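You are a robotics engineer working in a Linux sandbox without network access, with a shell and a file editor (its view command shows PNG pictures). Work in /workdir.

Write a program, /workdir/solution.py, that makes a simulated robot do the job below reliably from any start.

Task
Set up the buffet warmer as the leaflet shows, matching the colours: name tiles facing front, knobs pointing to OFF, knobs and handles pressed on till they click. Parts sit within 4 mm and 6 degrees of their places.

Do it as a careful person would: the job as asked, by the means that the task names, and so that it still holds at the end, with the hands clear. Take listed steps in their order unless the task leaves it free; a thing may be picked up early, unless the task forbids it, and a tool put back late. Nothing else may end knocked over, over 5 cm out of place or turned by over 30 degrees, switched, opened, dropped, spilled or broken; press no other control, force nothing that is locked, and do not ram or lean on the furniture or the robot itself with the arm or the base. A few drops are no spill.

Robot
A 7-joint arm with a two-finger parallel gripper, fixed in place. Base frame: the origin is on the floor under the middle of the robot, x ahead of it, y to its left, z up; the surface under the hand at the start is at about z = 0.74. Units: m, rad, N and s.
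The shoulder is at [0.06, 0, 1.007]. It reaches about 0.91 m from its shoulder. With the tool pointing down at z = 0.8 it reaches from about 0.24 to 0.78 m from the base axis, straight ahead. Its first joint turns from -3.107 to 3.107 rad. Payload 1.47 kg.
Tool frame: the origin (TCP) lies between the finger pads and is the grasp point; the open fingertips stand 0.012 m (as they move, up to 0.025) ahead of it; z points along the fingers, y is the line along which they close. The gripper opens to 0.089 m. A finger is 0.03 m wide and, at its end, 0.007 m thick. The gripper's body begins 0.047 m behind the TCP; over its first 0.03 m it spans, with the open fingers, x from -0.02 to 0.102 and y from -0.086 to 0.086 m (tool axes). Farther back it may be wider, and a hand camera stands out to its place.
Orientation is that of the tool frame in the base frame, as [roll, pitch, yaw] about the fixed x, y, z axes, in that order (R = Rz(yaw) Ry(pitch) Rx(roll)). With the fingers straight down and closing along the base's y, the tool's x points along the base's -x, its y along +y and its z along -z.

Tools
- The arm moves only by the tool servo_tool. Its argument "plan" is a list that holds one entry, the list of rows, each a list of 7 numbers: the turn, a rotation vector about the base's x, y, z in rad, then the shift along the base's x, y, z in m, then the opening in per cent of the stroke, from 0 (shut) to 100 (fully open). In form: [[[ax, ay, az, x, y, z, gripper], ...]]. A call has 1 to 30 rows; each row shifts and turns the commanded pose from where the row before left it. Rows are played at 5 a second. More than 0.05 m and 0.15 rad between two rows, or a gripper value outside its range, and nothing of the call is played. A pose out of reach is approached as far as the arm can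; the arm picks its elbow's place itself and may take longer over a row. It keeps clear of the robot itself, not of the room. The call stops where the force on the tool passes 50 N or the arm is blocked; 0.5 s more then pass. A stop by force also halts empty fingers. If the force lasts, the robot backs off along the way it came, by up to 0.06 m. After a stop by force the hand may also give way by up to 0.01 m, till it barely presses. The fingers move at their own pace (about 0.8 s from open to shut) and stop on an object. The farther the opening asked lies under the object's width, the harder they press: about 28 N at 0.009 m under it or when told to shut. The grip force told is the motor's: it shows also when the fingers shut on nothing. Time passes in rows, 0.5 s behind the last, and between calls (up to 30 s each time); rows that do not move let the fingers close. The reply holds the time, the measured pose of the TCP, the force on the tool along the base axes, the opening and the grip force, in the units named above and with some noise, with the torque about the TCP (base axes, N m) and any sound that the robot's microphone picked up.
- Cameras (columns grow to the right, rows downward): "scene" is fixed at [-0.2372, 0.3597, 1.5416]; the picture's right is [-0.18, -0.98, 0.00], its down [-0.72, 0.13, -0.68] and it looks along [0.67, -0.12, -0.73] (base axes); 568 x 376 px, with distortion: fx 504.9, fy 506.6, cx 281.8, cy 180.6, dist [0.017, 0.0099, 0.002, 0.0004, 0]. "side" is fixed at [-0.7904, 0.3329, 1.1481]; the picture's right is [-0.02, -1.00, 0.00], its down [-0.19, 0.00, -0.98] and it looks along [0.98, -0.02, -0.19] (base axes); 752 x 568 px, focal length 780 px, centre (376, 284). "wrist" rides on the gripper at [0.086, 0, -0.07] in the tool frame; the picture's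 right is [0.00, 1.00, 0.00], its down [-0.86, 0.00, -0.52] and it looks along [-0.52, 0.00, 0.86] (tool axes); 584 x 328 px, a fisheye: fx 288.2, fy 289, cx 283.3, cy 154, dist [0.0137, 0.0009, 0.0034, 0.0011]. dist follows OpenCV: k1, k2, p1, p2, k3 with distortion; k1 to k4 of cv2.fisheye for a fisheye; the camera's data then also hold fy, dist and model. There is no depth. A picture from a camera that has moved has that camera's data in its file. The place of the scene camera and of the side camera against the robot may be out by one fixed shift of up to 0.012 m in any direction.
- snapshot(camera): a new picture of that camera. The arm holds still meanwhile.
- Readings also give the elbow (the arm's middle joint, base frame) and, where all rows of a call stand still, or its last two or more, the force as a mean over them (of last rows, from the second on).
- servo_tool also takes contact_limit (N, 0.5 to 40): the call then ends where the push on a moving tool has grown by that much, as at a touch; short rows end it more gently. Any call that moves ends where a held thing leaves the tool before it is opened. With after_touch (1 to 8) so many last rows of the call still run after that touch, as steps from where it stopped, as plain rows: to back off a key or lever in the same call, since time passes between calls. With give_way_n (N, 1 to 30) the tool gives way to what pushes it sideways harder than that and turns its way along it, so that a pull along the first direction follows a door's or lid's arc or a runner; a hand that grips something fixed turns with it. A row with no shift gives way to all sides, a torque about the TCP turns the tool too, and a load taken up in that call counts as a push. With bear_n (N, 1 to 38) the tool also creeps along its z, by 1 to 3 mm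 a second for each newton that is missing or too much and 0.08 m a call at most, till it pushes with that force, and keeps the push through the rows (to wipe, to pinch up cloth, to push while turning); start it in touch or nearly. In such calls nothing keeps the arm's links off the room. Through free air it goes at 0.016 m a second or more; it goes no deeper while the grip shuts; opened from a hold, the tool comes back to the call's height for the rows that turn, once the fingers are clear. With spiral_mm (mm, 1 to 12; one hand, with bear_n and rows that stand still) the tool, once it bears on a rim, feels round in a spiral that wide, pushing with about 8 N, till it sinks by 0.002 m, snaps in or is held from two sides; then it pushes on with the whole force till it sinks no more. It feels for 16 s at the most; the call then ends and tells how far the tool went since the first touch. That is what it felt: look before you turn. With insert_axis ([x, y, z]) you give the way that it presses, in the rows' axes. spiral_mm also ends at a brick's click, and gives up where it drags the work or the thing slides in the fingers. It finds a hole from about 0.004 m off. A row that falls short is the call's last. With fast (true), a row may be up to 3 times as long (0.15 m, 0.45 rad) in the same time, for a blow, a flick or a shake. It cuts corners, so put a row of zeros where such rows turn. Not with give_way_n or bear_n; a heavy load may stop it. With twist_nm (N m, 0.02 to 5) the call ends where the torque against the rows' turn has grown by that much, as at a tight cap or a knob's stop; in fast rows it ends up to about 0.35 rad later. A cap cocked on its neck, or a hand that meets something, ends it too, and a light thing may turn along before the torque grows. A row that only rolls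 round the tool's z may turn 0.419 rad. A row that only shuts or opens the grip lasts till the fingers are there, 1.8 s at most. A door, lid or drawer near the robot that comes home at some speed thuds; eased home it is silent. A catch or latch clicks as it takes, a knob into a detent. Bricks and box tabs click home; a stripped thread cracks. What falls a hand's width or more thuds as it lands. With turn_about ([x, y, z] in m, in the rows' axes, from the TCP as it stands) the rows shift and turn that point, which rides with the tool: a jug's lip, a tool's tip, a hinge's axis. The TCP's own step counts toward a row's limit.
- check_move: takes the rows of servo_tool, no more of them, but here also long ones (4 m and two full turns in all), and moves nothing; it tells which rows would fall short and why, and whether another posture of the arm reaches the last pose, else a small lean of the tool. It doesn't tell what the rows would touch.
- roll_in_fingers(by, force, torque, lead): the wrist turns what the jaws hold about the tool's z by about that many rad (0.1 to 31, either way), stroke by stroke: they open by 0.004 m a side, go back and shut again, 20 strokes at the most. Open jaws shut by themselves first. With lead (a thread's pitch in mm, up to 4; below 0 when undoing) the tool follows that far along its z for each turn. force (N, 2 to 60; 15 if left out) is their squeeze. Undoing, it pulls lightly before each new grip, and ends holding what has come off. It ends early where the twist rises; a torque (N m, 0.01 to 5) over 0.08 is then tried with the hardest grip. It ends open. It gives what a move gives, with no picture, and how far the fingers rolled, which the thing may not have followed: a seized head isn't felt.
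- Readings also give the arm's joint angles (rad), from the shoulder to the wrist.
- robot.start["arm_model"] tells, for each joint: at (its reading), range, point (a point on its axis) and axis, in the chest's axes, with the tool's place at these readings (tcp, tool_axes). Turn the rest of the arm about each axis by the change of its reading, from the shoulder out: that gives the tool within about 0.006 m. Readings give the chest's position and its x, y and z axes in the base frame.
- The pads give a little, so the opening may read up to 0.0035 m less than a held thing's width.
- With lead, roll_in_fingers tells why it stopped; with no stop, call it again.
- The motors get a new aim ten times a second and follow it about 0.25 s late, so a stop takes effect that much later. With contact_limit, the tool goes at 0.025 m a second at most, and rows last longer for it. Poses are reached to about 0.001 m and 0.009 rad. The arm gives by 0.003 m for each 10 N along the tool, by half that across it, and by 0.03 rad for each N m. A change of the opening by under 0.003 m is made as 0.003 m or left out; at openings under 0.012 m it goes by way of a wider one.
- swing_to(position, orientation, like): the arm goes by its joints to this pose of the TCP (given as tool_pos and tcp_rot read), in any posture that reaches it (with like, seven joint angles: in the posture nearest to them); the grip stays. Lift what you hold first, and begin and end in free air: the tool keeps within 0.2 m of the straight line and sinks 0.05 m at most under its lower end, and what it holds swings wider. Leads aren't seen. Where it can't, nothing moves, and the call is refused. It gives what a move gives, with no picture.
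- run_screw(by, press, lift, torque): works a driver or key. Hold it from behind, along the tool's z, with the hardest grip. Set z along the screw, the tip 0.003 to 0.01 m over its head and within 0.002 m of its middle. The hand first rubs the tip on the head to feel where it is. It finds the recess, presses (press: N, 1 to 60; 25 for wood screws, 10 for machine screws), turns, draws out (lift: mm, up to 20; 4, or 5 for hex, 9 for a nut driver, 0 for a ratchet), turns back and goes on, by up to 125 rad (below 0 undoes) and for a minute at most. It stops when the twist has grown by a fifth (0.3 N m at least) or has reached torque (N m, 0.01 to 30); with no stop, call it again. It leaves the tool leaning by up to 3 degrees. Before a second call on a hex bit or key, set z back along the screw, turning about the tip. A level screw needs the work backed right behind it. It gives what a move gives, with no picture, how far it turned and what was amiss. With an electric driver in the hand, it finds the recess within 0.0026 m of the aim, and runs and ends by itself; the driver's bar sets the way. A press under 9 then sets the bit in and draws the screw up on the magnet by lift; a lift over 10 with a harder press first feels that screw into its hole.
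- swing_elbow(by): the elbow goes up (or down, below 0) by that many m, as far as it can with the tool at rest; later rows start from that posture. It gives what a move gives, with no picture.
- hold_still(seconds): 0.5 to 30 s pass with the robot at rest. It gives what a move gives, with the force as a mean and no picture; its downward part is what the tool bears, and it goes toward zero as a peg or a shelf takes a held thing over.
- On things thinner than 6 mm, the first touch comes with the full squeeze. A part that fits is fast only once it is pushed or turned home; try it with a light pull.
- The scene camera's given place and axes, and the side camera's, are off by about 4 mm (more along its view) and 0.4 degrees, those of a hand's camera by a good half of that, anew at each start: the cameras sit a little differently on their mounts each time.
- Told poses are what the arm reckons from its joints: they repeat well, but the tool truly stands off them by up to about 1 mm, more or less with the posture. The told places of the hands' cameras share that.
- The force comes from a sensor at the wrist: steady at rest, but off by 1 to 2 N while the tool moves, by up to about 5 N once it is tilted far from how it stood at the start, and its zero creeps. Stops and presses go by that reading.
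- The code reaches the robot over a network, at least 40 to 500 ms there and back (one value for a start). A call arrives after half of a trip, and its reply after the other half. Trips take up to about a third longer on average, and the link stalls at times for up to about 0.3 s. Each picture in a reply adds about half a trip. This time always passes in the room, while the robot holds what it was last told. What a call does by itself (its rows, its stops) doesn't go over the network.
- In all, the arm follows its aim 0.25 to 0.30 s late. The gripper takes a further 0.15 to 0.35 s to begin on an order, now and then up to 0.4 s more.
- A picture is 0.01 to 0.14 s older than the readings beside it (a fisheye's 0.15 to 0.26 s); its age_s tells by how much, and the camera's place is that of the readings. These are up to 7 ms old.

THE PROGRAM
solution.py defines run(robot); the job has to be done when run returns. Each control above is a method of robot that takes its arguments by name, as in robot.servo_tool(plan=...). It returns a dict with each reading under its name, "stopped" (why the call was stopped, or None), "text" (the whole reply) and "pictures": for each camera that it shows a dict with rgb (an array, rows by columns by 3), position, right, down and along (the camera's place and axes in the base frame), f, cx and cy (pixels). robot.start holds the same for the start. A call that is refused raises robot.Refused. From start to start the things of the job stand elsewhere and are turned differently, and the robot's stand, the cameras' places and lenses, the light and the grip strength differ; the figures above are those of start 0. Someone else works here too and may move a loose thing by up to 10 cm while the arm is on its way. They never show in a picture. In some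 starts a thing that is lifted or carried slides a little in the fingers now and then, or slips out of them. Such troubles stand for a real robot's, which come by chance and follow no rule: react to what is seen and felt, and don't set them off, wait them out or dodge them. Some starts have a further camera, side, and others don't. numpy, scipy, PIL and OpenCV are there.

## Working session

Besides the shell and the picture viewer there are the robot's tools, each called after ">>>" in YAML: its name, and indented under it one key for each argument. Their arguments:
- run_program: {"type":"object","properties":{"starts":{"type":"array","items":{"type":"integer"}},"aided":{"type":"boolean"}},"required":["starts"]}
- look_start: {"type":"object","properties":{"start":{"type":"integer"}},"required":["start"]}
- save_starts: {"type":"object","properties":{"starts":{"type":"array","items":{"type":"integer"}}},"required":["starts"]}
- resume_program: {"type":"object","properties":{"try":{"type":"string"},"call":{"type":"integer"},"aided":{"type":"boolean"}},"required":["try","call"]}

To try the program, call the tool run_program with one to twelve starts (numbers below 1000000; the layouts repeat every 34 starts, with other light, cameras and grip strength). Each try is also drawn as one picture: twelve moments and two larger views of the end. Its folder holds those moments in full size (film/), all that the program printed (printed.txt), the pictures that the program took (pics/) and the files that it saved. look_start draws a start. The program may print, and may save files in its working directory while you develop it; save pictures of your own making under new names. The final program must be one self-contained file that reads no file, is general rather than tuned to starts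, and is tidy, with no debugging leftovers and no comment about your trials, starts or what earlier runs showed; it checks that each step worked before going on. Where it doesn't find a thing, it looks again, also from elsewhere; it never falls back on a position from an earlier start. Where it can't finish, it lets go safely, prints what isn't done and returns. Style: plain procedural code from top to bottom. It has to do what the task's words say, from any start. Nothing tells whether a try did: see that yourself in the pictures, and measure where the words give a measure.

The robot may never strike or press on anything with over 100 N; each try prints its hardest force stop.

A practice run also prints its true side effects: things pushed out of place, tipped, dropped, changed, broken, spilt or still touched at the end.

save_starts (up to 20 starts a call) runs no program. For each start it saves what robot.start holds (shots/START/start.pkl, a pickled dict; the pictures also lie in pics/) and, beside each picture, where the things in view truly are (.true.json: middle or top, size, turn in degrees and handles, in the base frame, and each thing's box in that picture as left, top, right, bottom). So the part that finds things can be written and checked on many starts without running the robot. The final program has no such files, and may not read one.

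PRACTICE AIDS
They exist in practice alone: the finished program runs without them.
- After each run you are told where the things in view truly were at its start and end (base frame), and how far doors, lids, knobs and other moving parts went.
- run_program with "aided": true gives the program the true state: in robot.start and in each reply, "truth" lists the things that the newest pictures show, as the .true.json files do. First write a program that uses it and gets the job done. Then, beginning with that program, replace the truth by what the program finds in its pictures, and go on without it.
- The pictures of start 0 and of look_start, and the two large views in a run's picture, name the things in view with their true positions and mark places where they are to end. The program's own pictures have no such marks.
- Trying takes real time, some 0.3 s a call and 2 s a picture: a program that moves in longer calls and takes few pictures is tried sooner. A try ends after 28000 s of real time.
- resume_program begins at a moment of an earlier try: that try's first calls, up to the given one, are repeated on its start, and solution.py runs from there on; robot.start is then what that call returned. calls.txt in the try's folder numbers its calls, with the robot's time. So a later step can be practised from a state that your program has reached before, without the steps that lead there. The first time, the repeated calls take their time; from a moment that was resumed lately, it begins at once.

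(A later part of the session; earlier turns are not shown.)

```bash
cd /workdir; cat src/a_head.py src/b_arm.py src/c_cam.py
```

```text
"""Set up the buffet warmer as its leaflet shows.

The hand camera finds the warmer and the parts. Each part is then looked at again, picked up, measured in
the fingers, set into its place and checked: handles, knobs, crocks, lids, name tiles, spoons.
Poses are 4 x 4 matrices in the base frame; lengths are in metres.
"""
from functools import lru_cache
from itertools import islice
from types import SimpleNamespace

import cv2
import numpy as np
from scipy.ndimage import maximum_filter
from scipy.spatial.transform import Rotation

UP = np.array([0.0, 0.0, 1.0])
TABLE_HEIGHT = 0.74
STROKE = 0.089

S = SimpleNamespace()  # all that the program knows of the robot and the table


class Failed(Exception):
    """A step did not work; the message says why."""


# ---------------------------------------------------------------- shapes

# Solids are (form, centre, half sizes) in mm, in the frame of their thing: origin under its middle, x to the
# right, y to the back, z up, as it stands on the finished warmer.
WELLS = (-125, 0, 125)
SHAPES = {
    "warmer": [("box", (0, -32, 12.5), (215, 94, 12.5)), ("box", (0, -94, 16), (215, 32.5, 16))]
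              + [("box", (0, y, 38), (215, 20, 38)) for y in (-42, 42)]
              + [("box", (x, 0, 38), (half, 62, 38)) for x, half in ((-192, 23), (-62.5, 18.5), (62.5, 18.5), (192, 23))]
              + [("box", (x - 27, -95, 39), (27, 8, 7)) for x in WELLS]
              + [("box", (x, 72, 56), (11, 10, 20)) for x in WELLS]
              + [("disc", (x + 30, -95, 38), (3, 3, 6)) for x in WELLS]
              + [("disc", (x, y, 81), (4, 4, 5)) for x in (-200, 200) for y in (-36, 36)],
    "handle": [("box", (0, 0, 40), (45, 8.5, 8))] + [("disc", (x, 0, 16), (9.5, 9.5, 16)) for x in (-36, 36)],
    "knob": [("disc", (0, 0, 10), (15, 15, 10))],
    "crock": [("disc", (0, 0, 38), (48, 48, 38))],
    "lid": [("disc", (0, 0, 13), (49.5, 49.5, 2)), ("disc", (0, 0, 39), (14.5, 14.5, 8)),
            ("disc", (0, 0, 23), (9, 9, 8)), ("disc", (0, 0, 8), (41, 41, 8))],
    "tile": [("box", (0, 0, 22), (22, 3, 22))],
    "spoon": [("box", (0, 0, 42), (6, 3, 42)), ("bowl", (0, 0, 104), (17, 3.5, 24))],
    "tile rack": [("box", (0, 0, -6), (38, 23, 6)), ("box", (0, 0, 7), (27, 8, 7))],
    "spoon rack": [("box", (0, 0, -6), (31, 23, 6)), ("box", (0, 0, 15), (11, 8, 15))],
    "leaflet": [("box", (0, 65, 151), (212, 65, 152))],
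    "table": [("box", (0, 0, -500), (2000, 2000, 500)), ("box", (0, 740, 0), (2000, 500, 2000))],  # with the wall
    "unseen": [("box", (0, 0, 70), (2000, 2000, 70))],
}

LONG = ("handle", "tile", "spoon")  # the parts whose outline tells how they are turned
CLICKING = ("handle", "knob")

# What a camera sees of each thing: (paint, heights at which it is searched for, radius of its edges, solids).
# The paint "own" is the thing's colour.
COLOURS = ("yellow", "red", "green")
PAINTS = (*COLOURS, "light", "dark", "grey", "slate", "wood")
LOOKS = {
    "warmer": [("dark", (75,), 0, [("disc", (x, 0, 75.7), (49.2, 49.2, 0)) for x in WELLS]),
               ("light", (75,), 0, [("box", (0, 0, 75.7), (215, 62, 0))])],
    "handle": [("slate", (44,), 2.5, [("box", (0, 0, 39.9), (44.9, 8.5, 7.8))]
                + [("disc", (x, 0, z), (r, r, h)) for x in (-36, 36) for z, r, h in ((7, 9.6, 7), (24, 8.6, 15))])],
    "knob": [("light", (20,), 0, [("disc", (0, 0, 20.3), (14, 14, 0))]), ("grey", (), 2, [("disc", (0, 0, 10.1), (15, 15, 10.1))])],
    "crock": [("own", (76,), 0, [("disc", (0, 0, z), (r, r, h)) for z, r, h in ((70.3, 48, 6), (48, 46.5, 17), (16, 44.5, 16))]),
              ("light", (76,), 0, [("disc", (0, 0, 76.3), (43.5, 43.5, 0))])],
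    "lid": [("light", (12,), 0, [("disc", (0, 0, 11.5), (49.5, 49.5, 0.6))]),
            ("dark", (45,), 1, [("disc", (0, 0, 38.6), (14.4, 14.4, 8.2)), ("disc", (0, 0, 26), (10.6, 10.6, 9))])],
    "tile": [("own", (24, 39), 0.5, SHAPES["tile"])],
    "spoon": [("own", (60, 104), 0, [("box", (0, 0, 42), (5.9, 1.7, 42)), ("bowl", (0, -2.7, 104.2), (17, 1.8, 24)),
                                     ("bowl", (0, -0.5, 104.2), (13, 3.8, 18))])],
    "leaflet": [("light", (6,), 0, [("box", (0, 0, 151), (212, 0.5, 152))])],
    "table": [("wood", (0,), 0, [("box", (0, 0, 0), (619, 235, 0))])],
}


# ---------------------------------------------------------------- poses

def unit(v):
    return v / (np.linalg.norm(v, axis=-1, keepdims=True) + 1e-12)


def pose(position=(0, 0, 0), turn=(0, 0, 0)):
    """The pose at a position, turned by a rotation vector."""
    T = np.eye(4)
    T[:3, :3] = cv2.Rodrigues(np.array(turn, float))[0]
    T[:3, 3] = position
    return T


def spin(angle):
    return pose(turn=(0, 0, angle))


def frame(position, z, x):
    """The pose whose z axis is z and whose x axis is as near to x as it can be."""
    z = unit(np.array(z, float))
    x = unit(x - z * np.dot(x, z))
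    T = pose(position)
    T[:3, :3] = np.column_stack([x, np.cross(z, x), z])
    return T


def shifted(T, step):
    return pose(step) @ T


def carry(T, points):
    return points @ T[:3, :3].T + T[:3, 3]


def difference(A, B):
    """The shift and the turn (base axes) that lead from pose A to pose B."""
    return B[:3, 3] - A[:3, 3], Rotation.from_matrix(B[:3, :3] @ A[:3, :3].T).as_rotvec()


def between(A, B, share):
    step, turn = difference(A, B)
    T = pose(turn=turn * share) @ A
    T[:3, 3] = A[:3, 3] + step * share
    return T


def heading(v):
    return np.arctan2(v[1], v[0])


def new_thing(kind, where, colour=None):
    return SimpleNamespace(kind=kind, pose=where, colour=colour, place=None, racked=False, fallen=False)


def name(kind, colour):
    return f"the {colour} {kind}" if colour else f"a {kind}"


def shapes_of(thing):
    return SHAPES[thing.kind] + (SHAPES[thing.kind + " rack"] if thing.racked else [])


# ---------------------------------------------------------------- kinematics

def load_arm(start):
    model, chest = start["arm_model"], np.array(start["chest position"])
    axes = np.array(model["tool_axes"])
    S.arm = SimpleNamespace(at=np.array(model["at"]), axes=unit(np.array(model["axis"])),
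                            points=np.array(model["point"]) + chest,
                            tool=frame(model["tcp"] + chest, axes[2], axes[0]),
                            low=np.array(model["range"])[:, 0] + 0.08, high=np.array(model["range"])[:, 1] - 0.08)
    S.arm.low[3] = 0.62  # the arm is at full stretch a little below this elbow angle
    S.arm.low[4], S.arm.high[4] = -2.0, 2.0  # a flipped wrist sweeps widely when it turns back
    S.shoulder = S.arm.points[0]


def forward(q):
    """Tool poses, joint points and joint axes for rows of joint angles."""
    T, points, axes = np.tile(np.eye(4), (len(q), 1, 1)), [], []
    for angle, point, axis in zip((q - S.arm.at).T, S.arm.points, S.arm.axes):
        points.append(T[:, :3, :3] @ point + T[:, :3, 3])
        axes.append(T[:, :3, :3] @ axis)
        joint = np.tile(np.eye(4), (len(q), 1, 1))
        joint[:, :3, :3] = Rotation.from_rotvec(np.outer(angle, axis)).as_matrix()
        joint[:, :3, 3] = point - joint[:, :3, :3] @ point
        T = T @ joint
    return T @ S.arm.tool, np.stack(points, 1), np.stack(axes, 1)


def inverse(goals, q, relax=0):
    """Joint angles for the goal poses, found from q on, and whether they reach them.

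    For the first `relax` rounds the posture also drifts to one with the elbow up and the wrist unrolled.
    """
    q = np.array(q, float)
    for k in range(relax + 14):
        T, points, axes = forward(q)
        turn = Rotation.from_matrix(goals[:, :3, :3] @ T[:, :3, :3].transpose(0, 2, 1)).as_rotvec()
        error = np.hstack([goals[:, :3, 3] - T[:, :3, 3], 0.3 * turn])
        J = np.concatenate([np.cross(axes, T[:, None, :3, 3] - points), 0.3 * axes], 2)
        drift = -q * [0, 0, 0.3, 0, 0.1, 0, 0] * (k < relax)
        drift[:, 6] -= np.sign(q[:, 6]) * np.maximum(abs(q[:, 6]) - 2.4, 0) * (k < relax)
        missing = error - np.einsum("nij,ni->nj", J, drift)
        damped = J.transpose(0, 2, 1) @ J + (1e-3 if k < relax / 2 else 2e-5) * np.eye(6)
        step = drift + (J @ np.linalg.solve(damped, missing[..., None]))[..., 0]
        q += step / np.maximum(abs(step).max(1, keepdims=True) / 0.35, 1)
        q = np.clip(q, S.arm.low, S.arm.high)
    return q, np.linalg.norm(error, axis=1) < 0.0005


def strain(q):
    """How awkward postures are: elbow aside or stretched or folded, wrist rolled, joints near their ends."""
    near_end = np.maximum(0.35 - np.minimum(q - S.arm.low, S.arm.high - q), 0).sum(-1)
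    return (0.5 * q[..., 2] ** 2 + 0.4 * q[..., 4] ** 2 + 0.08 * q[..., 6] ** 2 + 4 * near_end
            + 3 * np.maximum(0.25 - q[..., 5], 0) + 4 * np.maximum(-0.7 - q[..., 1], 0) + 4 * np.maximum(q[..., 3] - 2.7, 0))


def postures(goals):
    """The easiest posture for each goal pose, and its strain (infinite where the pose is out of reach)."""
    goals = np.array(goals)
    offset = goals[:, :3, 3] - 0.2 * goals[:, :3, 2] - S.shoulder
    bearing = np.arctan2(offset[:, 1], offset[:, 0])
    roll = (bearing - np.arctan2(goals[:, 1, 1], goals[:, 0, 1]) + np.pi / 2) % (2 * np.pi) - np.pi
    seeds = []
    for bend, aside in ((1.0, 0), (-0.7, 0), (1.0, -0.6), (1.0, 0.6)):
        seed = np.tile([0, 0.2, aside, 1.9, 0, bend, 0], (len(goals), 1))
        seed[:, 0], seed[:, 6] = bearing - aside, roll if aside == 0 else np.where(abs(roll) > 2.4, 4 * aside, roll)
        seeds.append(seed)
    q, reached = inverse(np.tile(goals, (len(seeds), 1, 1)), np.vstack(seeds), relax=30)
    cost = np.where(reached, strain(q), np.inf).reshape(len(seeds), -1)
    best, each = cost.argmin(0), np.arange(len(goals))
    return q.reshape(len(seeds), -1, 7)[best, each], cost[best, each]


def follow(q, goal):
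    """The postures along the straight way from posture q to a goal pose, or None if the arm cannot follow it."""
    start = forward(q[None])[0][0]
    step, turn = difference(start, goal)
    count = int(max(np.linalg.norm(step) / 0.025, np.linalg.norm(turn) / 0.2)) + 1
    way = [q]
    for k in range(1, count + 1):
        after, reached = inverse(between(start, goal, k / count)[None], way[-1][None])
        if not reached[0] or abs(after[0] - way[-1]).max() > 0.6:
            return None
        way.append(after[0])
    return np.array(way)


# ---------------------------------------------------------------- clearance

def box_points(centre, half, spacing):
    """Points all over the faces of a box."""
    axes = [np.linspace(-h, h, int(np.ceil(2 * h / spacing)) + 1) for h in half]
    grid = np.stack(np.meshgrid(*axes), -1).reshape(-1, 3)
    return grid[(abs(grid) >= np.array(half) - 1e-9).any(1)] + centre


def fingertip(gap):
    """How far the fingertips stand ahead of the TCP at an opening."""
    return np.sqrt(0.055 ** 2 - (gap / 2 - 0.009) ** 2) - 0.030


def finger_boxes(gap):
    """(centre, half sizes) of the pads, finger backs, finger joints and knuckles in the tool frame."""
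    tip, boxes = fingertip(gap), []
    span = np.interp(gap, (0, 0.027, 0.049, STROKE), (0.052, 0.064, 0.072, 0.086))
    back = np.interp(gap, (0, 0.027, 0.049, STROKE), (0.042, 0.048, 0.056, 0.072))
    for side in (-1, 1):
        joint = np.array([0, side * (gap / 2 + 0.011), tip - 0.05])
        knuckle = np.array([0, side * (span - 0.008), -back])
        boxes += [((0, side * (gap / 2 + 0.0035), tip - 0.02), (0.0155, 0.0035, 0.02)),
                  ((0, side * (gap / 2 + 0.0105), tip - 0.025), (0.009, 0.0035, 0.015)),
                  (joint, (0.0155, 0.0075, 0.009)), ((joint + knuckle) / 2, (0.009, 0.011, 0.009)),
                  (knuckle, (0.009, 0.008, 0.008))]
    return boxes


@lru_cache(maxsize=64)
def hand_points(gap):
    """Points over the hand in the tool frame, and the room that each should have around it."""
    body = [((0.007, 0, -0.064), (0.027, 0.052, 0.018)), ((0, 0, -0.13), (0.036, 0.052, 0.048)),
            ((-0.043, 0, -0.099), (0.013, 0.026, 0.019)), ((0.091, 0, -0.083), (0.017, 0.014, 0.017))]
    fingers = np.vstack([box_points(centre, half, 0.011) for centre, half in finger_boxes(gap)])
    body = np.vstack([box_points(centre, half, 0.015) for centre, half in body])
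    return np.vstack([fingers, body]), np.r_[np.zeros(len(fingers)), np.full(len(body), 0.002)]


def part_points(kind):
    """Points over a part, in its own frame."""
    clouds = []
    for form, centre, half in SHAPES[kind]:
        points = box_points((0, 0, 0), half, 12)
        if form == "disc":
            points[:, :2] /= np.maximum(np.hypot(points[:, :1], points[:, 1:2]) / half[0], 1)
        clouds.append((points + centre) / 1000)
    return np.vstack(clouds)


def middle(part):
    points = carry(part.pose, part_points(part.kind))
    return (points.min(0) + points.max(0)) / 2


def solids(bodies):
    """Arrays that describe the solids of some bodies, each given as (pose, shapes)."""
    rows = [(where @ pose(np.array(centre) / 1000), np.array(half) / 1000, form == "disc", form == "bowl")
            for where, shapes in bodies for form, centre, half in shapes]
    poses, halves, discs, bowls = (np.array(column) for column in zip(*rows))
    return SimpleNamespace(poses=poses, halves=halves, discs=discs, bowls=bowls)


def obstacles(*but):
    things = [thing for thing in S.things if not any(thing is other for other in (S.held, *but))]
    room = solids([(thing.pose, shapes_of(thing)) for thing in things])
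    room.exact = np.array([thing.kind in ("table", "warmer") for thing in things for _ in shapes_of(thing)])
    return room


def distances(points, room, among=slice(None)):
    """Signed distances from points (columns) to solids (rows)."""
    poses, halves, discs, bowls = room.poses[among], room.halves[among], room.discs[among], room.bowls[among]
    local = (points[None] - poses[:, None, :3, 3]) @ poses[:, :3, :3]
    out = abs(local) - halves[:, None]
    out[discs, :, 0] = np.hypot(local[discs, :, 0], local[discs, :, 1]) - halves[discs, :1]
    out[bowls, :, 0] = np.hypot(local[bowls, :, 0], local[bowls, :, 2] * halves[bowls, :1] / halves[bowls, 2:]) - halves[bowls, :1]
    out[discs, :, 1] = out[bowls, :, 2] = -1
    return np.linalg.norm(np.maximum(out, 0), axis=2) + np.minimum(out.max(2), 0)


def clearance(way, room, hand, trust=1):
    """The least room that hand and forearm have in the postures of a way, up to 0.05.

    The room to the table and the warmer, whose places are well known, counts `trust` times.
    """
    least = 0.05
    for T, joints in zip(*forward(np.atleast_2d(way))[:2]):
        wrist, elbow = joints[4], joints[3]
        arm = [*carry(T, np.array([(0, 0, -0.2), (0, 0, -0.25)])), *(wrist + k * (elbow - wrist) / 4 for k in range(4))]
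        for points, pad in ((carry(T, hand[0]), hand[1]), (np.array(arm), [0.045, 0.045, 0.06, 0.065, 0.07, 0.07])):
            middle = (points.max(0) + points.min(0)) / 2
            near = distances(middle[None], room)[:, 0] < np.linalg.norm(points - middle, axis=1).max() + 0.08
            if near.any():
                gaps = (distances(points, room, near) - pad).min(1)
                least = min(least, (gaps * np.where(room.exact[near], trust, 1)).min())
    return least


def hand_and_load():
    points, pad = hand_points(S.gap)
    if S.held is None:
        return points, pad
    load = carry(S.in_hand, part_points(S.held.kind))
    return np.vstack([points, load]), np.r_[pad, np.zeros(len(load))]


# ---------------------------------------------------------------- moving

def note(reply):
    """Keep the readings of a reply."""
    S.tool = pose(reply["tool_pos"], Rotation.from_euler("xyz", reply["tcp_rot"]).as_rotvec())
    S.joints, S.gap, S.force = np.array(reply["joint angles"]), reply["finger_gap"], np.array(reply["force"])
    S.clicked = S.clicked or "snap" in reply["text"]
    return reply


def play(rows, **options):
    """Play rows of (turn, shift) with the opening last asked for."""
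    rows = [[float(value) for value in (*row, S.opening)] for row in rows]
    return note(S.robot.servo_tool(plan=[rows], **options))


def glide(goal, pace=0.03, rest=0, **options):
    """Move the tool straight to a pose, at most `pace` metres a row. Returns the last reply."""
    step, turn = difference(S.tool, goal)
    count = int(max(np.linalg.norm(step) / pace, np.linalg.norm(turn) / 0.12)) + 1
    rows = [np.r_[turn, step] / count] * count + [np.zeros(6)] * rest
    for first in range(0, len(rows), 30):
        reply = play(rows[first:first + 30], **options)
        if reply["stopped"]:
            break
    return reply


def set_gap(gap):
    S.opening = 100 * min(gap / STROKE, 1)
    return play([np.zeros(6)] * 2)


def swing(q):
    """Go to a posture by the joints, in stages so short that the robot keeps to that way. Returns False if it refuses."""
    stages = np.linspace(S.joints, q, int(abs((q - S.joints) / [1.1, 1.1, 1.1, 1.1, 1.1, 1.1, 2.2]).max()) + 2)[1:]
    for stage, T in zip(stages, forward(stages)[0]):
        try:
            reply = S.robot.swing_to(position=T[:3, 3].tolist(), like=stage.tolist(),
                                     orientation=Rotation.from_matrix(T[:3, :3]).as_euler("xyz").tolist())
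        except S.robot.Refused:
            return False
        arrived(note(reply))
    return True


def clear_swing(a, b, room, hand):
    return clearance(np.linspace(a, b, int(abs(a - b).max() / 0.08) + 2), room, hand) > 0.028


def lifted(T, q, level, room, hand):
    """A free pose above T at a level, drawn in toward the shoulder if need be, and the way there from posture q."""
    rise, at_start = max(level - T[2, 3], 0), clearance(q, room, hand)
    inward = unit((S.shoulder - T[:3, 3]) * [1, 1, 0])
    for slant in (0, 0.3, 0.7):
        high = shifted(T, rise * (UP + slant * inward))
        way = follow(q, high)
        if way is not None and clearance(way[-1], room, hand) > 0.03 and clearance(way, room, hand) > min(at_start - 0.002, 0.008):
            return high, way[-1]
    return None, None


def travel(goal, q):
    """Go to a pose and posture by a way that is clear of everything: straight, or else up, across and down."""
    room, hand = obstacles(), hand_and_load()
    at_ends = min(clearance(S.joints, room, hand), clearance(q, room, hand), 0.02)
    way = follow(S.joints, goal)
    if way is not None and abs(way[-1] - q).max() < 0.35 and clearance(way, room, hand) > at_ends - 0.003:
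        return arrived(glide(goal, rest=1))
    for level in TABLE_HEIGHT + np.array([0.12, 0.16, 0.20, 0.24, 0.28, 0.33, 0.38, 0.45]):
        (start, up), (_, down) = lifted(S.tool, S.joints, level, room, hand), lifted(goal, q, level, room, hand)
        if up is None or down is None or not clear_swing(up, down, room, hand):
            continue
        if start[2, 3] > S.tool[2, 3] + 0.003:
            arrived(glide(start))
        if clear_swing(S.joints, down, room, hand) and swing(down):
            return arrived(glide(goal, rest=1))
    raise Failed("there is no clear way for the arm")


def lose(part, why):
    """Forget a part that is not where it should be, and give up the step; the search for it begins where it last was.

    A rack may have been moved as a whole, so what else is known of it is forgotten too.
    """
    with_it = [thing for thing in S.things if part.racked and (thing.kind, thing.racked) in ((part.kind, True), (part.kind + " rack", False))]
    S.things = [thing for thing in S.things if not any(thing is gone for gone in (part, *with_it))]
    S.held, S.lost = None, part
    raise Failed(why)


def check_grip():
    if S.held is not None:
        S.held.pose = S.tool @ S.in_hand
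        S.held.fallen |= S.gap < S.grip.width / 2
        if S.gap < 0.002:
            lose(S.held, "it is not in the fingers")
        if S.gap < S.grip.width / 2:
            raise Failed("it has turned in the fingers")


def arrived(reply):
    check_grip()
    if reply["stopped"]:
        raise Failed("the arm was stopped on its way: " + reply["stopped"])


# ---------------------------------------------------------------- cameras

def camera_pose(picture):
    """The camera's told pose: x to the picture's right, y down, z along the view."""
    return frame(picture["position"], picture["along"], np.array(picture["right"], float))


def ramp(x, zero, one):
    return np.clip((x - zero) / (one - zero), 0, 1)


def paint_maps(rgb, white):
    """For each of PAINTS, how well each pixel agrees with it (0 to 1). `white` is the colour of the steel top."""
    r, g, b = np.moveaxis(cv2.GaussianBlur(rgb.astype(np.float32), (0, 0), 0.8) / white + 0.03, -1, 0)
    red, blue = np.log(r / g), np.log(b / g)
    neutral = ramp(abs(red + blue), 0.35, 0.15)
    grey = ramp(red - blue, 0.4, 0.18) * neutral
    maps = (ramp(blue, -0.62, -1.0) * ramp(abs(red - 0.22), 0.35, 0.2), ramp(red + blue, 0.27, 0.55) * ramp(red, 0.2, 0.4),
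            ramp(red, -0.06, -0.28) * ramp(blue, -0.05, -0.25), grey * ramp(g, 0.42, 0.62),
            np.maximum(grey * ramp(g, 0.85, 0.6), ramp(r + g + b, 0.75, 0.5)), grey,
            ramp(red - blue, 0.25, 0) * neutral * (1 - 0.5 * ramp(g, 0.6, 0.85)),
            ramp(red - blue, 0.18, 0.4) * ramp(abs(red + blue - 0.05), 0.35, 0.2) * ramp(g, 0.9, 0.65))
    return {paint: values.astype(np.float32) for paint, values in zip(PAINTS, maps)}


def new_view(picture, on_hand):
    """A picture with its camera's data and with what the hand hides in it."""
    view = SimpleNamespace(rgb=picture["rgb"], told=camera_pose(picture), on_hand=on_hand, tool=S.tool,
                           focus=np.array([picture["f"], picture.get("fy", picture["f"])]),
                           centre=np.array([picture["cx"], picture["cy"]]), dist=picture.get("dist", np.zeros(5)),
                           fisheye=picture.get("model") == "fisheye", gap=S.gap)
    return prepared(view)


def prepared(view):
    rgb = view.rgb
    pixels = rgb.reshape(-1, 3)
    rank = np.argsort(pixels[:, 1])
    bright = pixels[rank[int(0.75 * len(rank)):int(0.95 * len(rank))]].mean(0) / 1.22
    view.white = S.white if view.on_hand and S.white is not None else bright
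    view.smooth = cv2.GaussianBlur(rgb.astype(np.float32), (0, 0), 0.6) / np.float32(view.white)
    view.paint = paint_maps(rgb, view.white)
    view.fingers = solids([(view.tool, [("box", 1000 * np.array(centre), 1000 * np.array(half))
                                        for centre, half in finger_boxes(view.gap)])])
    view.lit = np.zeros(rgb.shape[:2], np.uint8)
    view.lit[3:-3, 3:-3] = 1
    if view.fisheye:
        columns, rows = np.meshgrid(np.arange(rgb.shape[1]), np.arange(rgb.shape[0]))
        view.lit[np.hypot(columns - view.centre[0], rows - view.centre[1]) > 1.03 * view.focus[0]] = 0
    view.open = view.lit.copy()
    for T, half in zip(view.fingers.poses, view.fingers.halves):
        corners = project(view, carry(T, box_points((0, 0, 0), half + 0.001, 0.02)))
        cv2.fillConvexPoly(view.open, cv2.convexHull(corners.astype(np.int32)), 0)
    return view


def eye(view):
    """The camera's true pose, as far as it is known."""
    return view.told @ S.mount_error if view.on_hand else view.told


def project(view, points):
    """Pixels (column, row) of points."""
    T, k = eye(view), view.dist
    x, y, z = np.moveaxis((points - T[:3, 3]) @ T[:3, :3], -1, 0)
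    if view.fisheye:
        radius = np.hypot(x, y) + 1e-12
        angle = np.arctan2(radius, z)
        scale = angle * np.polyval([k[3], k[2], k[1], k[0], 1], angle ** 2) / radius
        a, b = x * scale, y * scale
    else:
        x, y = x / np.maximum(z, 0.01), y / np.maximum(z, 0.01)
        r2 = np.minimum(x * x + y * y, 4)
        scale = np.polyval([k[4], k[1], k[0], 1], r2)
        a = x * scale + 2 * k[2] * x * y + k[3] * (r2 + 2 * x * x)
        b = y * scale + 2 * k[3] * x * y + k[2] * (r2 + 2 * y * y)
    return np.stack([a, b], -1) * view.focus + view.centre


def sample(image, pixels):
    """The values of an image at a 2D array of pixels."""
    return cv2.remap(image, pixels.astype(np.float32), None, cv2.INTER_LINEAR)


def snapshot(camera="wrist"):
    return new_view(S.robot.snapshot(camera=camera)["pictures"][camera], camera == "wrist")


def look(target, distance, lean=0.0, roll=0.0, part=None, way=None):
    """Take a picture of a point from about a distance, looking down and by about `lean` to the back (or another way).

    The point shows above the middle of the picture, clear of the fingers. Little should hide the `part`.
    """
    goals, costs, outward = [], [], unit((target - S.shoulder) * [1, 1, 0])
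    way = S.back if way is None else way
    for more_lean in (0, 0.2, 0.4, 0.6, -0.25, -0.5, -0.8):
        sight = unit(np.tan(lean) * way + np.tan(more_lean) * outward - UP)
        for further in (1, 1.25, 1.65):
            camera = frame(target - further * distance * sight, sight, np.cross(way, UP))
            hidden = crossed(carry(part.pose, part_points(part.kind)), camera[:3, 3], occluders(part)).mean() if part else 0
            for more_roll in (0, -0.4, 0.4, -0.9, 0.9, -1.5, 1.5, np.pi):
                goals.append(camera @ spin(roll + more_roll) @ pose(turn=(-0.18, 0, 0)) @ np.linalg.inv(S.mount))
                costs.append(3 * abs(more_lean) + 1.6 * abs(more_roll) ** 0.5 + 4 * (further - 1) + 12 * hidden)
    q, strains = postures(goals)
    costs, room, hand = strains + costs, obstacles(), hand_and_load()
    for k in np.argsort(costs):
        if strains[k] < 5 and clearance(q[k], room, hand) > 0.035:
            try:
                travel(goals[k], q[k])
                return snapshot()
            except Failed:
                continue
    raise Failed("there is no place to look from")
```

```bash
cd /workdir; cat src/d_fit.py src/e_search.py
```

```text
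# ---------------------------------------------------------------- fitting shapes to pictures

def crossed(points, camera, room, grow=0.0, beyond=False):
    """Which sight lines pass through a solid between the camera and their points (or also beyond them)."""
    halves = np.maximum(room.halves + grow, 1e-6)[:, None]
    start = (camera - room.poses[:, None, :3, 3]) @ room.poses[:, :3, :3] / halves
    along = (points - camera) @ room.poses[:, :3, :3] / halves + 1e-12
    first, last = (-np.sign(along) - start) / along, (np.sign(along) - start) / along
    rounded = np.column_stack([room.discs | room.bowls] * 2 + [room.bowls])[:, None]
    a, b = (along * along * rounded).sum(2) + 1e-12, (along * start * rounded).sum(2)
    square = b * b - a * ((start * start * rounded).sum(2) - 1)
    root = np.sqrt(np.maximum(square, 0))
    first, last = np.maximum(first.max(2), (-b - root) / a), np.minimum(last.min(2), (-b + root) / a)
    return ((first < last) & (last > 0) & (beyond | (first < 1))).any(0)


def edges(shapes, camera, spacing):
    """Points and tangents along the edges and the outlines of solids, seen from a camera in their frame."""
    points, tangents = [], []

    def line(a, b):
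        count = max(int(np.linalg.norm(b - a) / spacing), 2)
        points.append(a + np.outer((np.arange(count) + 0.5) / count, b - a))
        tangents.append(np.tile(b - a, (count, 1)))

    def ellipse(middle, a, b):
        count = max(int(np.pi * (np.linalg.norm(a) + np.linalg.norm(b)) / spacing), 16)
        angles = np.arange(count) * 2 * np.pi / count
        points.append(middle + np.outer(np.cos(angles), a) + np.outer(np.sin(angles), b))
        tangents.append(np.outer(np.cos(angles), b) - np.outer(np.sin(angles), a))

    for form, centre, half in shapes:
        centre, (x, y, z) = np.array(centre) / 1000, np.diag(half) / 1000
        levels = (centre + z, centre - z) if half[2] else (centre,)
        if form == "box":
            for a, b in ((x, y), (y, -x), (-x, -y), (-y, x)):
                for level in levels:
                    line(level + a - b, level + a + b)
                if half[2]:
                    line(centre + a + b - z, centre + a + b + z)
        elif form == "disc":
            for level in levels:
                ellipse(level, x, y)
            to_camera = camera - centre
            opening = np.arccos(min(x[0] / np.hypot(*to_camera[:2]), 1))
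            for angle in (heading(to_camera) - opening, heading(to_camera) + opening) if half[2] else ():
                side = centre + x * np.cos(angle) + y * np.sin(angle)
                line(side - z, side + z)
        else:
            sizes = np.array(half) / 1000
            sight = frame((0, 0, 0), (camera - centre) / sizes, np.array([1.0, 0.1, 0.1]))
            ellipse(centre, sight[:3, 0] * sizes, sight[:3, 1] * sizes)
    return np.vstack(points), unit(np.vstack(tangents))


def occluders(thing):
    """The solids that may hide a thing: the floor, its own rack and the other things."""
    bodies = [(other.pose, shapes_of(other)) for other in S.things if other is not thing and other.kind not in ("table", "unseen")]
    return solids([(np.eye(4), SHAPES["table"][:1]), (thing.pose, shapes_of(thing)[len(SHAPES[thing.kind]):]), *bodies])


def outline(thing, camera, spacing):
    """For each paint of a thing, the points of its outline and their outward directions; all in its own frame."""
    for paint, _, rounding, shapes in LOOKS[thing.kind]:
        shapes = [(form, centre, np.subtract(half, rounding)) for form, centre, half in shapes]
        points, tangents = edges(shapes, camera, spacing)
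        across, own = unit(np.cross(tangents, points - camera)), solids([(np.eye(4), shapes)])
        left, right = (crossed(points + side * across, camera, own, beyond=True) for side in (3e-4, -3e-4))
        outward = (across * np.where(left, -1, 1)[:, None])[left != right]
        if len(outward):
            yield thing.colour if paint == "own" else paint, points[left != right] + outward * rounding / 1000, outward


def silhouette(thing, view, others):
    """What a view shows of a thing's outline."""
    camera = eye(view)[:3, 3]
    local = carry(np.linalg.inv(thing.pose), camera)
    body = solids([(thing.pose, SHAPES[thing.kind])])
    for paint, points, outward in outline(thing, local, max(4 * np.linalg.norm(local) / view.focus[0], 0.002)):
        placed = carry(thing.pose, points)
        keep = sample(view.lit, project(view, placed)[None])[0] > 0
        keep &= ~(crossed(placed, camera, view.fingers, 0.001) | crossed(placed, camera, body, -0.003)
                  | crossed(placed + 0.003 * unit(camera - placed), camera, others))
        if keep.any():
            yield paint, points[keep], outward[keep]


def find_edges(view, paint, points, outward, reach):
    """Search the picture across an outline. Returns where its edge is, its normals, and how sure each point is."""
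    pixels = project(view, points)
    tangents = unit(project(view, points + 1e-4 * np.cross(outward, unit(points - eye(view)[:3, 3]))) - pixels)
    normals = tangents[:, ::-1] * [1, -1]
    normals *= np.sign(((project(view, points + 1e-4 * outward) - pixels) * normals).sum(1))[:, None]
    steps = np.arange(-reach - 3, reach + 3.1, 0.5)
    lines = [pixels[:, None] + steps[:, None] * normals[:, None] + aside * tangents[:, None] for aside in (-1.3, 0, 1.3)]
    colour = np.mean([sample(view.smooth, line) for line in lines], 0)
    painted = np.mean([sample(view.paint[paint], line) for line in lines], 0)
    slope = np.linalg.norm(colour[:, 8:-4] - colour[:, 4:-8] + colour[:, 7:-5] - colour[:, 5:-7], axis=2)
    inside = np.maximum(painted[:, :-12], painted[:, 2:-10])
    outside = np.minimum(painted[:, 12:], painted[:, 10:-2])
    steps, rows = steps[6:-6], np.arange(len(points))
    peak = (slope[:, 1:-1] >= slope[:, :-2]) & (slope[:, 1:-1] > slope[:, 2:])
    merit = (np.minimum(slope, 0.5) ** 0.5 * (0.1 + inside) * (1.25 - outside) * np.exp(-0.5 * (steps / reach) ** 2))
    k = np.argmax(merit[:, 1:-1] * peak, 1) + 1
    before, at, after = slope[rows, k - 1], slope[rows, k], slope[rows, k + 1]
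    offset = steps[k] + np.clip(0.25 * (before - after) / np.minimum(before - 2 * at + after, -1e-6), -0.5, 0.5)
    sure = peak[rows, k - 1] * ramp(at, 0.05, 0.15) * inside[rows, k] * (1 - 0.5 * outside[rows, k])
    return pixels + offset[:, None] * normals, normals, sure


def fit(thing, views, spread, reaches=(8, 4, 2), about=None, calibrate=False):
    """Move a thing's pose till its outline lies on the edges in the views.

    `spread` is how far it may be off: shifts along and turns about the axes of the pose `about` (the base axes
    at the thing, if left out). With `calibrate` the hand camera's mounting is corrected as well.
    Returns the share of the outline that the pictures bear out.
    """
    start, mount = thing.pose, S.mount_error
    others, about = occluders(thing), pose(start[:3, 3]) if about is None else about
    spread = np.r_[spread, np.array([0.003, 0.003, 0.006] + [0.006] * 3) * calibrate]
    free, x = np.flatnonzero(spread), np.zeros(12)

    def apply(x):
        thing.pose = about @ pose(x[:3], x[3:6]) @ np.linalg.inv(about) @ start
        S.mount_error = mount @ pose(x[6:9], x[9:])

    def misses(x):
        apply(x)
        return np.concatenate([((project(view, carry(thing.pose, points)) - pixels) * normals).sum(1)
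                               for view, points, pixels, normals, _ in found])

    for reach in reaches:
        found = [(view, points, *find_edges(view, paint, carry(thing.pose, points), outward @ thing.pose[:3, :3].T, reach))
                 for view in views for paint, points, outward in silhouette(thing, view, others)]
        if sum(len(entry[1]) for entry in found) < 12:
            return 0.0
        sure, miss = np.concatenate([entry[4] for entry in found]), misses(x)
        worth = min(25 * len(views) / len(miss), 1)  # neighbouring points err alike
        J = np.column_stack([(misses(x + 1e-5 * np.eye(12)[k]) - miss) / 1e-5 for k in free])
        step, prior = np.zeros(len(free)), 1 / spread[free] ** 2
        for width in np.array([1, 0.5, 0.25, 0.25, 0.25]) * reach:
            weights = worth * sure / (1 + ((miss + J @ step) / width) ** 2) ** 2
            step = -np.linalg.solve(J.T @ (weights[:, None] * J) + np.diag(prior), J.T @ (weights * miss) + prior * x[free])
        x[free] += step
        miss = misses(x)
    return float(np.mean(sure * np.exp(-0.5 * miss ** 2)))


def best_fit(thing, views, starts, *options):
    """Fit a thing from each of some poses on and keep the best outcome; in doubt, that from the first."""
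    found = []
    for count, thing.pose in enumerate(starts):
        found.append((fit(thing, views, *options) - 0.03 * (count > 0), thing.pose))
    support, thing.pose = max(found, key=lambda entry: entry[0])
    return support


def borne_out(thing, view, directions):
    """For each of some directions, how well a picture bears out the part of a thing's outline that faces that way."""
    total, count = np.full(len(directions), 0.15), 0.5  # what does not show at all is neither borne out nor refuted
    for paint, points, outward in silhouette(thing, view, occluders(thing)):
        points, outward = carry(thing.pose, points), outward @ thing.pose[:3, :3].T
        pixels, _, sure = find_edges(view, paint, points, outward, 3)
        weights = np.maximum(np.array(directions) @ outward.T, 0) ** 2
        total += weights @ (sure * np.exp(-((pixels - project(view, points)) ** 2).sum(1) / 12))
        count += weights.sum(1)
    return total / count


def paint_at(paint, points, views):
    """How well some points agree with a paint, in the mean over the views that show them."""
    count, total = 1e-6, 0.0
    for view in views:
        pixels = project(view, points.reshape(1, -1, 3))
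        shown = sample(view.open, pixels)
        count, total = count + shown, total + shown * sample(view.paint[paint], pixels)
    return (total / count).reshape(points.shape[:-1])


def colour_of(thing, views):
    points = carry(thing.pose, part_points(thing.kind))
    return max(COLOURS, key=lambda colour: paint_at(colour, points, views).mean())


def read_pointer(knob, views):
    """Turn a knob's pose so that its y axis follows the red pointer. Returns whether its top shows that, and no hole."""
    x, y = np.meshgrid(*[np.linspace(-0.013, 0.013, 66)] * 2)
    top, radius = carry(knob.pose, np.stack([x, y, 0 * x + 0.0202], -1)), np.hypot(x, y)
    count, redness, brightness = 1e-6, 0.0, 0.0
    for view in views:
        pixels = project(view, top)
        shown = sample(view.open, pixels) * max(unit(eye(view)[:3, 3] - top[33, 33]) @ knob.pose[:3, 2], 0) ** 2
        red, green, blue = np.moveaxis(sample(view.smooth, pixels), -1, 0)
        count, brightness = count + shown, brightness + shown * red
        redness = redness + shown * (2 * red - green - blue) / (red + green + blue + 0.1)
    redness, brightness = np.where(radius < 0.0125, redness / count, 0), brightness / count
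    redness = np.maximum(redness - np.median(redness[radius < 0.0125]), 0)
    hole = brightness[radius < 0.002].mean() < 0.55 * np.median(brightness[radius < 0.0125])
    spots = np.column_stack([x.ravel(), y.ravel()])
    bearing = redness.ravel() ** 2 @ unit(spots)
    weights = (ramp(redness, 0.2 * redness.max(), 0.5 * redness.max()) * (radius > 0.003)).ravel()
    weights *= (spots @ unit(bearing) > 0) & (abs(spots @ unit(bearing[::-1] * [1, -1])) < 0.0045)
    if hole or redness.max() < 0.08 or not weights.any():
        return False
    mean = np.average(spots, 0, weights)
    lengthwise = np.linalg.eigh(np.cov(spots.T, aweights=weights, bias=True))[1][:, 1]
    knob.pose = knob.pose @ spin(heading(unit(mean) + lengthwise * np.sign(lengthwise @ mean)) - np.pi / 2)
    return True


def read_name(tile, views, expected):
    """Turn a tile's pose so that its name is on the front, above the middle; in doubt, as near as can be to what is expected."""
    x, z = np.meshgrid(np.linspace(-0.016, 0.016, 33), np.r_[0.004:0.0125:0.001, -0.004:-0.0125:-0.001])
    others, found = occluders(tile), []
    for flip, turn in np.ndindex(2, 4):
        centred = tile.pose @ pose((0, 0, 0.022), flip * np.pi * UP) @ pose(turn=(0, turn * np.pi / 2, 0))
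        points = carry(centred, np.stack([x, 0 * x - 0.003, z], -1))
        count, strokes = 20, np.array([1.2, 0.4])  # a face that does not show beats a blank one
        for view in views:
            camera, pixels = eye(view)[:3, 3], project(view, points)
            shown = sample(view.open, pixels) * ~crossed(points.reshape(-1, 3), camera, others, 0.001).reshape(x.shape)
            shown = (shown[:, 2:] * shown[:, :-2] * (unit(centred[:3, 3] - camera) @ centred[:3, 1] > 0.3)).reshape(2, -1)
            shade = np.log(sample(view.smooth, pixels).sum(2) + 0.1)
            count, strokes = count + shown.sum(1), strokes + (shown * abs(shade[:, 2:] - shade[:, :-2]).reshape(2, -1)).sum(1)
        upper, lower = strokes / count
        S.ink.append(upper - lower)
        found.append((upper - lower - 0.004 * np.linalg.norm(difference(expected, centred)[1]), centred @ pose((0, 0, -0.022))))
    tile.pose = max(found, key=lambda entry: entry[0])[1]


# ---------------------------------------------------------------- searching

# The ways in which a part may rest on the table, each with the turns that look different.
STANDING, RACKED, ON_SIDE = np.eye(4), pose((0, 0, 0.012)), pose((0, 0.023, 0.0095), (np.pi / 2, 0, 0))
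RESTS = {"handle": [(STANDING, (0, 3.1)), (ON_SIDE, (0, 6.2))], "knob": [(STANDING, (0, 0))],
         "crock": [(STANDING, (0, 0))], "lid": [(STANDING, (0, 0))],
         "tile": [(RACKED, (-1.57, 1.5))], "spoon": [(RACKED, (-1.57, 1.5))]}


def new_area(centre, half_sizes, views, cell=0.003):
    """A level rectangle about a pose, cut into cells, with the views in which it is searched."""
    x, y = np.meshgrid(*(np.arange(-half, half, cell) for half in half_sizes))
    return SimpleNamespace(pose=centre, cells=np.stack([x, y, 0 * x], -1), cell=cell, views=views, layers={})


def layer(area, height):
    """For each paint, how far the views agree (-1 to 1) that the area's cells have it at a height."""
    key = round(height, 3)
    if key not in area.layers:
        points = carry(area.pose, area.cells + height * UP)
        count, total = 0.3, dict.fromkeys(PAINTS, 0.0)
        for view in area.views:
            pixels = project(view, points)
            shown = sample(view.open, pixels).astype(np.float32)
            count = count + shown
            for paint in PAINTS:
                total[paint] = total[paint] + shown * (2 * sample(view.paint[paint], pixels) - 1)
        area.layers[key] = {paint: total[paint] / count for paint in PAINTS}
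    return area.layers[key]


def candidates(kind, colour, area, rest, turns):
    """Poses of a thing that rests in the area, turned by an angle within `turns`, with their scores, best first.

    A cut through the thing must show its paint just inside its outline, and not just outside.
    """
    radius = np.linalg.norm(carry(rest, look_points(kind))[:, :2], axis=1).max()
    span = np.arange(-int(radius / area.cell) - 4, int(radius / area.cell) + 5) * area.cell
    x, y = np.meshgrid(span, span)
    angles, scores = np.arange(turns[0], turns[1] + 1e-6, 1.5 * area.cell / radius), []
    for angle in angles:
        parts = []
        for paint, heights, _, shapes in LOOKS[kind]:
            tall = [(form, centre, (*half[:2], half[2] + 20 * (half[2] < 1))) for form, centre, half in shapes]
            for height in carry(rest, np.outer(heights, UP) / 1000)[:, 2]:
                cut = np.column_stack([x.ravel(), y.ravel(), np.full(x.size, height)])
                depth = distances(cut, solids([(spin(angle) @ rest, tall)])).min(0).reshape(x.shape)
                inside = (depth < 0.4 * area.cell).astype(np.uint8)
                inner = inside - cv2.erode(inside, np.ones((3, 3)))
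                outer = cv2.dilate(inside, np.ones((5, 5))) - inside
                kernel = (inner / inner.sum() - outer / outer.sum()) / 2
                parts.append(cv2.filter2D(layer(area, height)[colour if paint == "own" else paint], -1, kernel,
                                          borderType=cv2.BORDER_CONSTANT))
        scores.append(np.mean(parts, 0))
    best, which = np.max(scores, 0), np.argmax(scores, 0)
    for _ in range(40):
        row, column = np.unravel_index(best.argmax(), best.shape)
        yield area.pose @ pose(area.cells[row, column], angles[which[row, column]] * UP) @ rest, best[row, column]
        best[np.linalg.norm(area.cells - area.cells[row, column], axis=2) < 7 * area.cell] = -1


def look_points(kind):
    return np.vstack([box_points(centre, half, 1000) for *_, shapes in LOOKS[kind] for _, centre, half in shapes]) / 1000


def overlaps(thing):
    """Whether a part would stand in something that is known to be there."""
    others = [(other.pose, SHAPES[other.kind]) for other in S.things if other is not thing and other.kind != "unseen"]
    middles = np.array([centre for _, centre, _ in SHAPES[thing.kind]]) / 1000
    points = carry(thing.pose, np.vstack([part_points(thing.kind), middles]))
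    return distances(points, solids(others)).min() < -0.005 or distances(points[-len(middles):], solids(others)).min() < 0


def find_parts(kind, colour, area, count):
    """Look for up to `count` parts of a kind and colour that are not known yet; they are added to the known things."""
    found = []
    for rest, turns in RESTS[kind]:
        tried = 0
        for where, score in candidates(kind, colour, area, rest, turns):
            part = new_thing(kind, where, colour)
            part.racked = rest is RACKED
            if overlaps(part) or (colour and colour_of(part, area.views) != colour):
                continue
            found.append((score + fit(part, area.views, (0.005, 0.005, 0, 0, 0, 0.2 * (kind in LONG)), (4, 3, 2)), part))
            tried += 1
            if tried == count + 3:
                break
    parts = []
    for merit, part in sorted(found, key=lambda entry: -entry[0]):
        if len(parts) < count and merit > {"crock": 0.27, "handle": 0.57}.get(kind, 0.65) and not overlaps(part):
            if kind == "knob":
                read_pointer(part, area.views)
            parts.append(part)
            S.things.append(part)
    return parts


def find_fixture(kind, area, rest, turns):
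    """The warmer, the table or the leaflet where it shows best in an area, and how well it shows."""
    found = []
    for (where, score), _ in zip(candidates(kind, None, area, rest, turns), range(3)):
        thing = new_thing(kind, where)
        found.append((score + fit(thing, area.views, (0.02, 0.02, 0, 0, 0, 0.05), (8, 6, 4, 2)), thing))
    return max(found, key=lambda entry: entry[0])[::-1]


def paints_of(thing):
    return [thing.colour if paint == "own" else paint for paint, *_ in LOOKS[thing.kind]]


def unexplained(view, paint, lost):
    """The map of a paint in a view, without the known things that have it."""
    values = view.paint[paint].copy()
    for thing in S.things:
        if thing is not lost and thing.kind in (*RESTS, "leaflet"):
            for shapes in (shapes for own, (*_, shapes) in zip(paints_of(thing), LOOKS[thing.kind]) if own == paint):
                hull = cv2.convexHull(project(view, carry(thing.pose, edges(shapes, np.ones(3), 0.01)[0])).astype(np.int32))
                cv2.polylines(cv2.fillConvexPoly(values, hull, 0), [hull], True, 0, 2)
    return values


def volumes(part, area):
    """What the views show in the cells above an area: the part's paints, and edges (as the square of their normal)."""
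    points = carry(area.pose, area.cells + np.arange(0, 0.17, area.cell)[:, None, None, None] * UP)
    count, edged, painted = 0.3, 0, dict.fromkeys(paints_of(part), 0)
    for view in area.views:
        pixels = project(view, points).reshape(-1, points.shape[2], 2)
        shown = sample(view.open, pixels)
        rows, columns = np.gradient(sample(view.smooth, pixels), axis=(0, 1))
        normals = ((columns + 1j * rows) ** 2).sum(2)
        count, edged = count + shown, edged + shown * normals / (abs(normals) + 0.006)
        painted = {paint: total + shown * sample(unexplained(view, paint, part), pixels) for paint, total in painted.items()}
    shape = points.shape[:3]
    return {paint: (total / count).reshape(shape) for paint, total in painted.items()}, (edged / count).reshape(shape)


def tumbled(part, area):
    """Likely poses of a part that lies anyhow in an area, best first.

    With one side up after the other, its outline from above is laid on edges of its paint at random, and then shaken.
    Places and directions in the level plane are complex numbers, counted in cells.
    """
    (painted, edged), random, found = volumes(part, area), np.random.default_rng(), []
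    odds = np.cumsum((abs(edged) * maximum_filter(painted[paints_of(part)[0]], (1, 3, 3))).astype(float) ** 4)

    def at(volume, places, levels):
        cell = [np.rint(values).astype(int) for values in (levels, places.imag, places.real)]
        return volume.ravel()[np.ravel_multi_index(cell, volume.shape, mode="clip")]

    for count in range(55 if part.kind in ("crock", "lid") else 90):
        up = spin(2.4 * count)[:3, :3] @ pose(turn=(0, np.arccos(1 - (count + 0.5) / 45), 0))[:3, 2]
        tilt = np.linalg.inv(frame((0, 0, 0), up, np.array([1.0, 0.1, 0.1])))
        lines = [(paint, *(carry(tilt, points) / area.cell @ [(1, 0), (1j, 0), (0, 1)]).T, carry(tilt, outward) @ (1, 1j, 0))
                 for paint, points, outward in outline(part, up, 0.009)]
        cell = np.unravel_index(np.searchsorted(odds, random.uniform(0, odds[-1], 2500)), edged.shape)
        _, places, levels, outward = lines[0]
        k = random.integers(len(places), size=len(cell[0]))
        turn = np.exp(1j * np.angle(np.sqrt(edged[cell]) * random.choice((-1, 1), len(k)) / outward[k]))
        place, level = cell[2] + 1j * cell[1] - turn * places[k], cell[0] - levels[k].real
        for shake in (1.2, 0.6, 0):
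            score = 0
            for paint, places, levels, outward in lines:
                places, levels, outward = place[:, None] + np.outer(turn, places), level[:, None] + levels.real, np.outer(turn, outward)
                inside, outside = (at(painted[paint], places + step * outward, levels) for step in (-0.6, 1))
                score += (inside * (1 - 0.5 * outside) * (at(edged, places, levels) * outward.conj() ** 2).real).mean(1)
            best = np.repeat(np.argsort(-score)[:15], 20)
            noise = shake * random.normal(size=(4, len(best))) * (np.arange(len(best)) % 20 > 0)
            place, level, turn = place[best] + noise[0] + 1j * noise[1], level[best] + noise[2], turn[best] * np.exp(0.1j * noise[3])
        where = area.cells[0, 0] + area.cell * np.array([place[0].real, place[0].imag, level[0]])
        found.append((score.max(), area.pose @ pose(where, np.angle(turn[0]) * UP) @ tilt))
    return [where for _, where in sorted(found, key=lambda entry: -entry[0])]


def could_rest(part):
    """Whether a part touches something, is not sunk in the table, and is not taken for a known one."""
    points = carry(part.pose, part_points(part.kind))
    twins = [middle(other) for other in S.things if other is not part and other.kind == part.kind]
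    return (distances(points, occluders(part)).min() < 0.008 and points[:, 2].min() > TABLE_HEIGHT - 0.008
            and all(np.linalg.norm(twin - middle(part)) > 0.012 for twin in twins))


def fit_freely(part, views, starts):
    """Fit a part in all six directions from each of some poses on. Returns (merit, support, pose), best first.

    The merit grows with the length of outline that is borne out, so a pose that hides the part gains nothing.
    """
    found = []
    for part.pose in starts:
        support = fit(part, views, (0.006, 0.006, 0.006, 0.2, 0.2, 0.2), (5, 3, 2), pose(middle(part)))
        length = sum(len(points) for view in views for _, points, _ in silhouette(part, view, occluders(part)))
        found.append(((support - 0.2) * length, support * could_rest(part), part.pose))
    return sorted((entry for entry in found if entry[1] > 0.25), key=lambda entry: -entry[0])


def lay_flat(part):
    """Set a part that was measured to lie nearly flat on the table or the warmer quite flat on it."""
    if part.kind not in LONG:
        part.pose = frame(part.pose[:3, 3], part.pose[:3, 2], np.cross(UP, part.pose[:3, 2]) + [1e-6, 0, 0])
    axis = part.pose[:3, abs(part.pose[2, :3]).argmax()]
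    turn, centre = np.cross(axis * np.sign(axis[2]), UP), pose(middle(part))
    if np.linalg.norm(turn) < 0.07:
        part.pose = centre @ pose(turn=turn) @ np.linalg.inv(centre) @ part.pose
    gap = min(carry(part.pose, part_points(part.kind))[:, 2].min() - TABLE_HEIGHT - np.array([0, 0.032, 0.076]), key=abs)
    part.pose = shifted(part.pose, -gap * (abs(gap) < 0.003) * UP)
```

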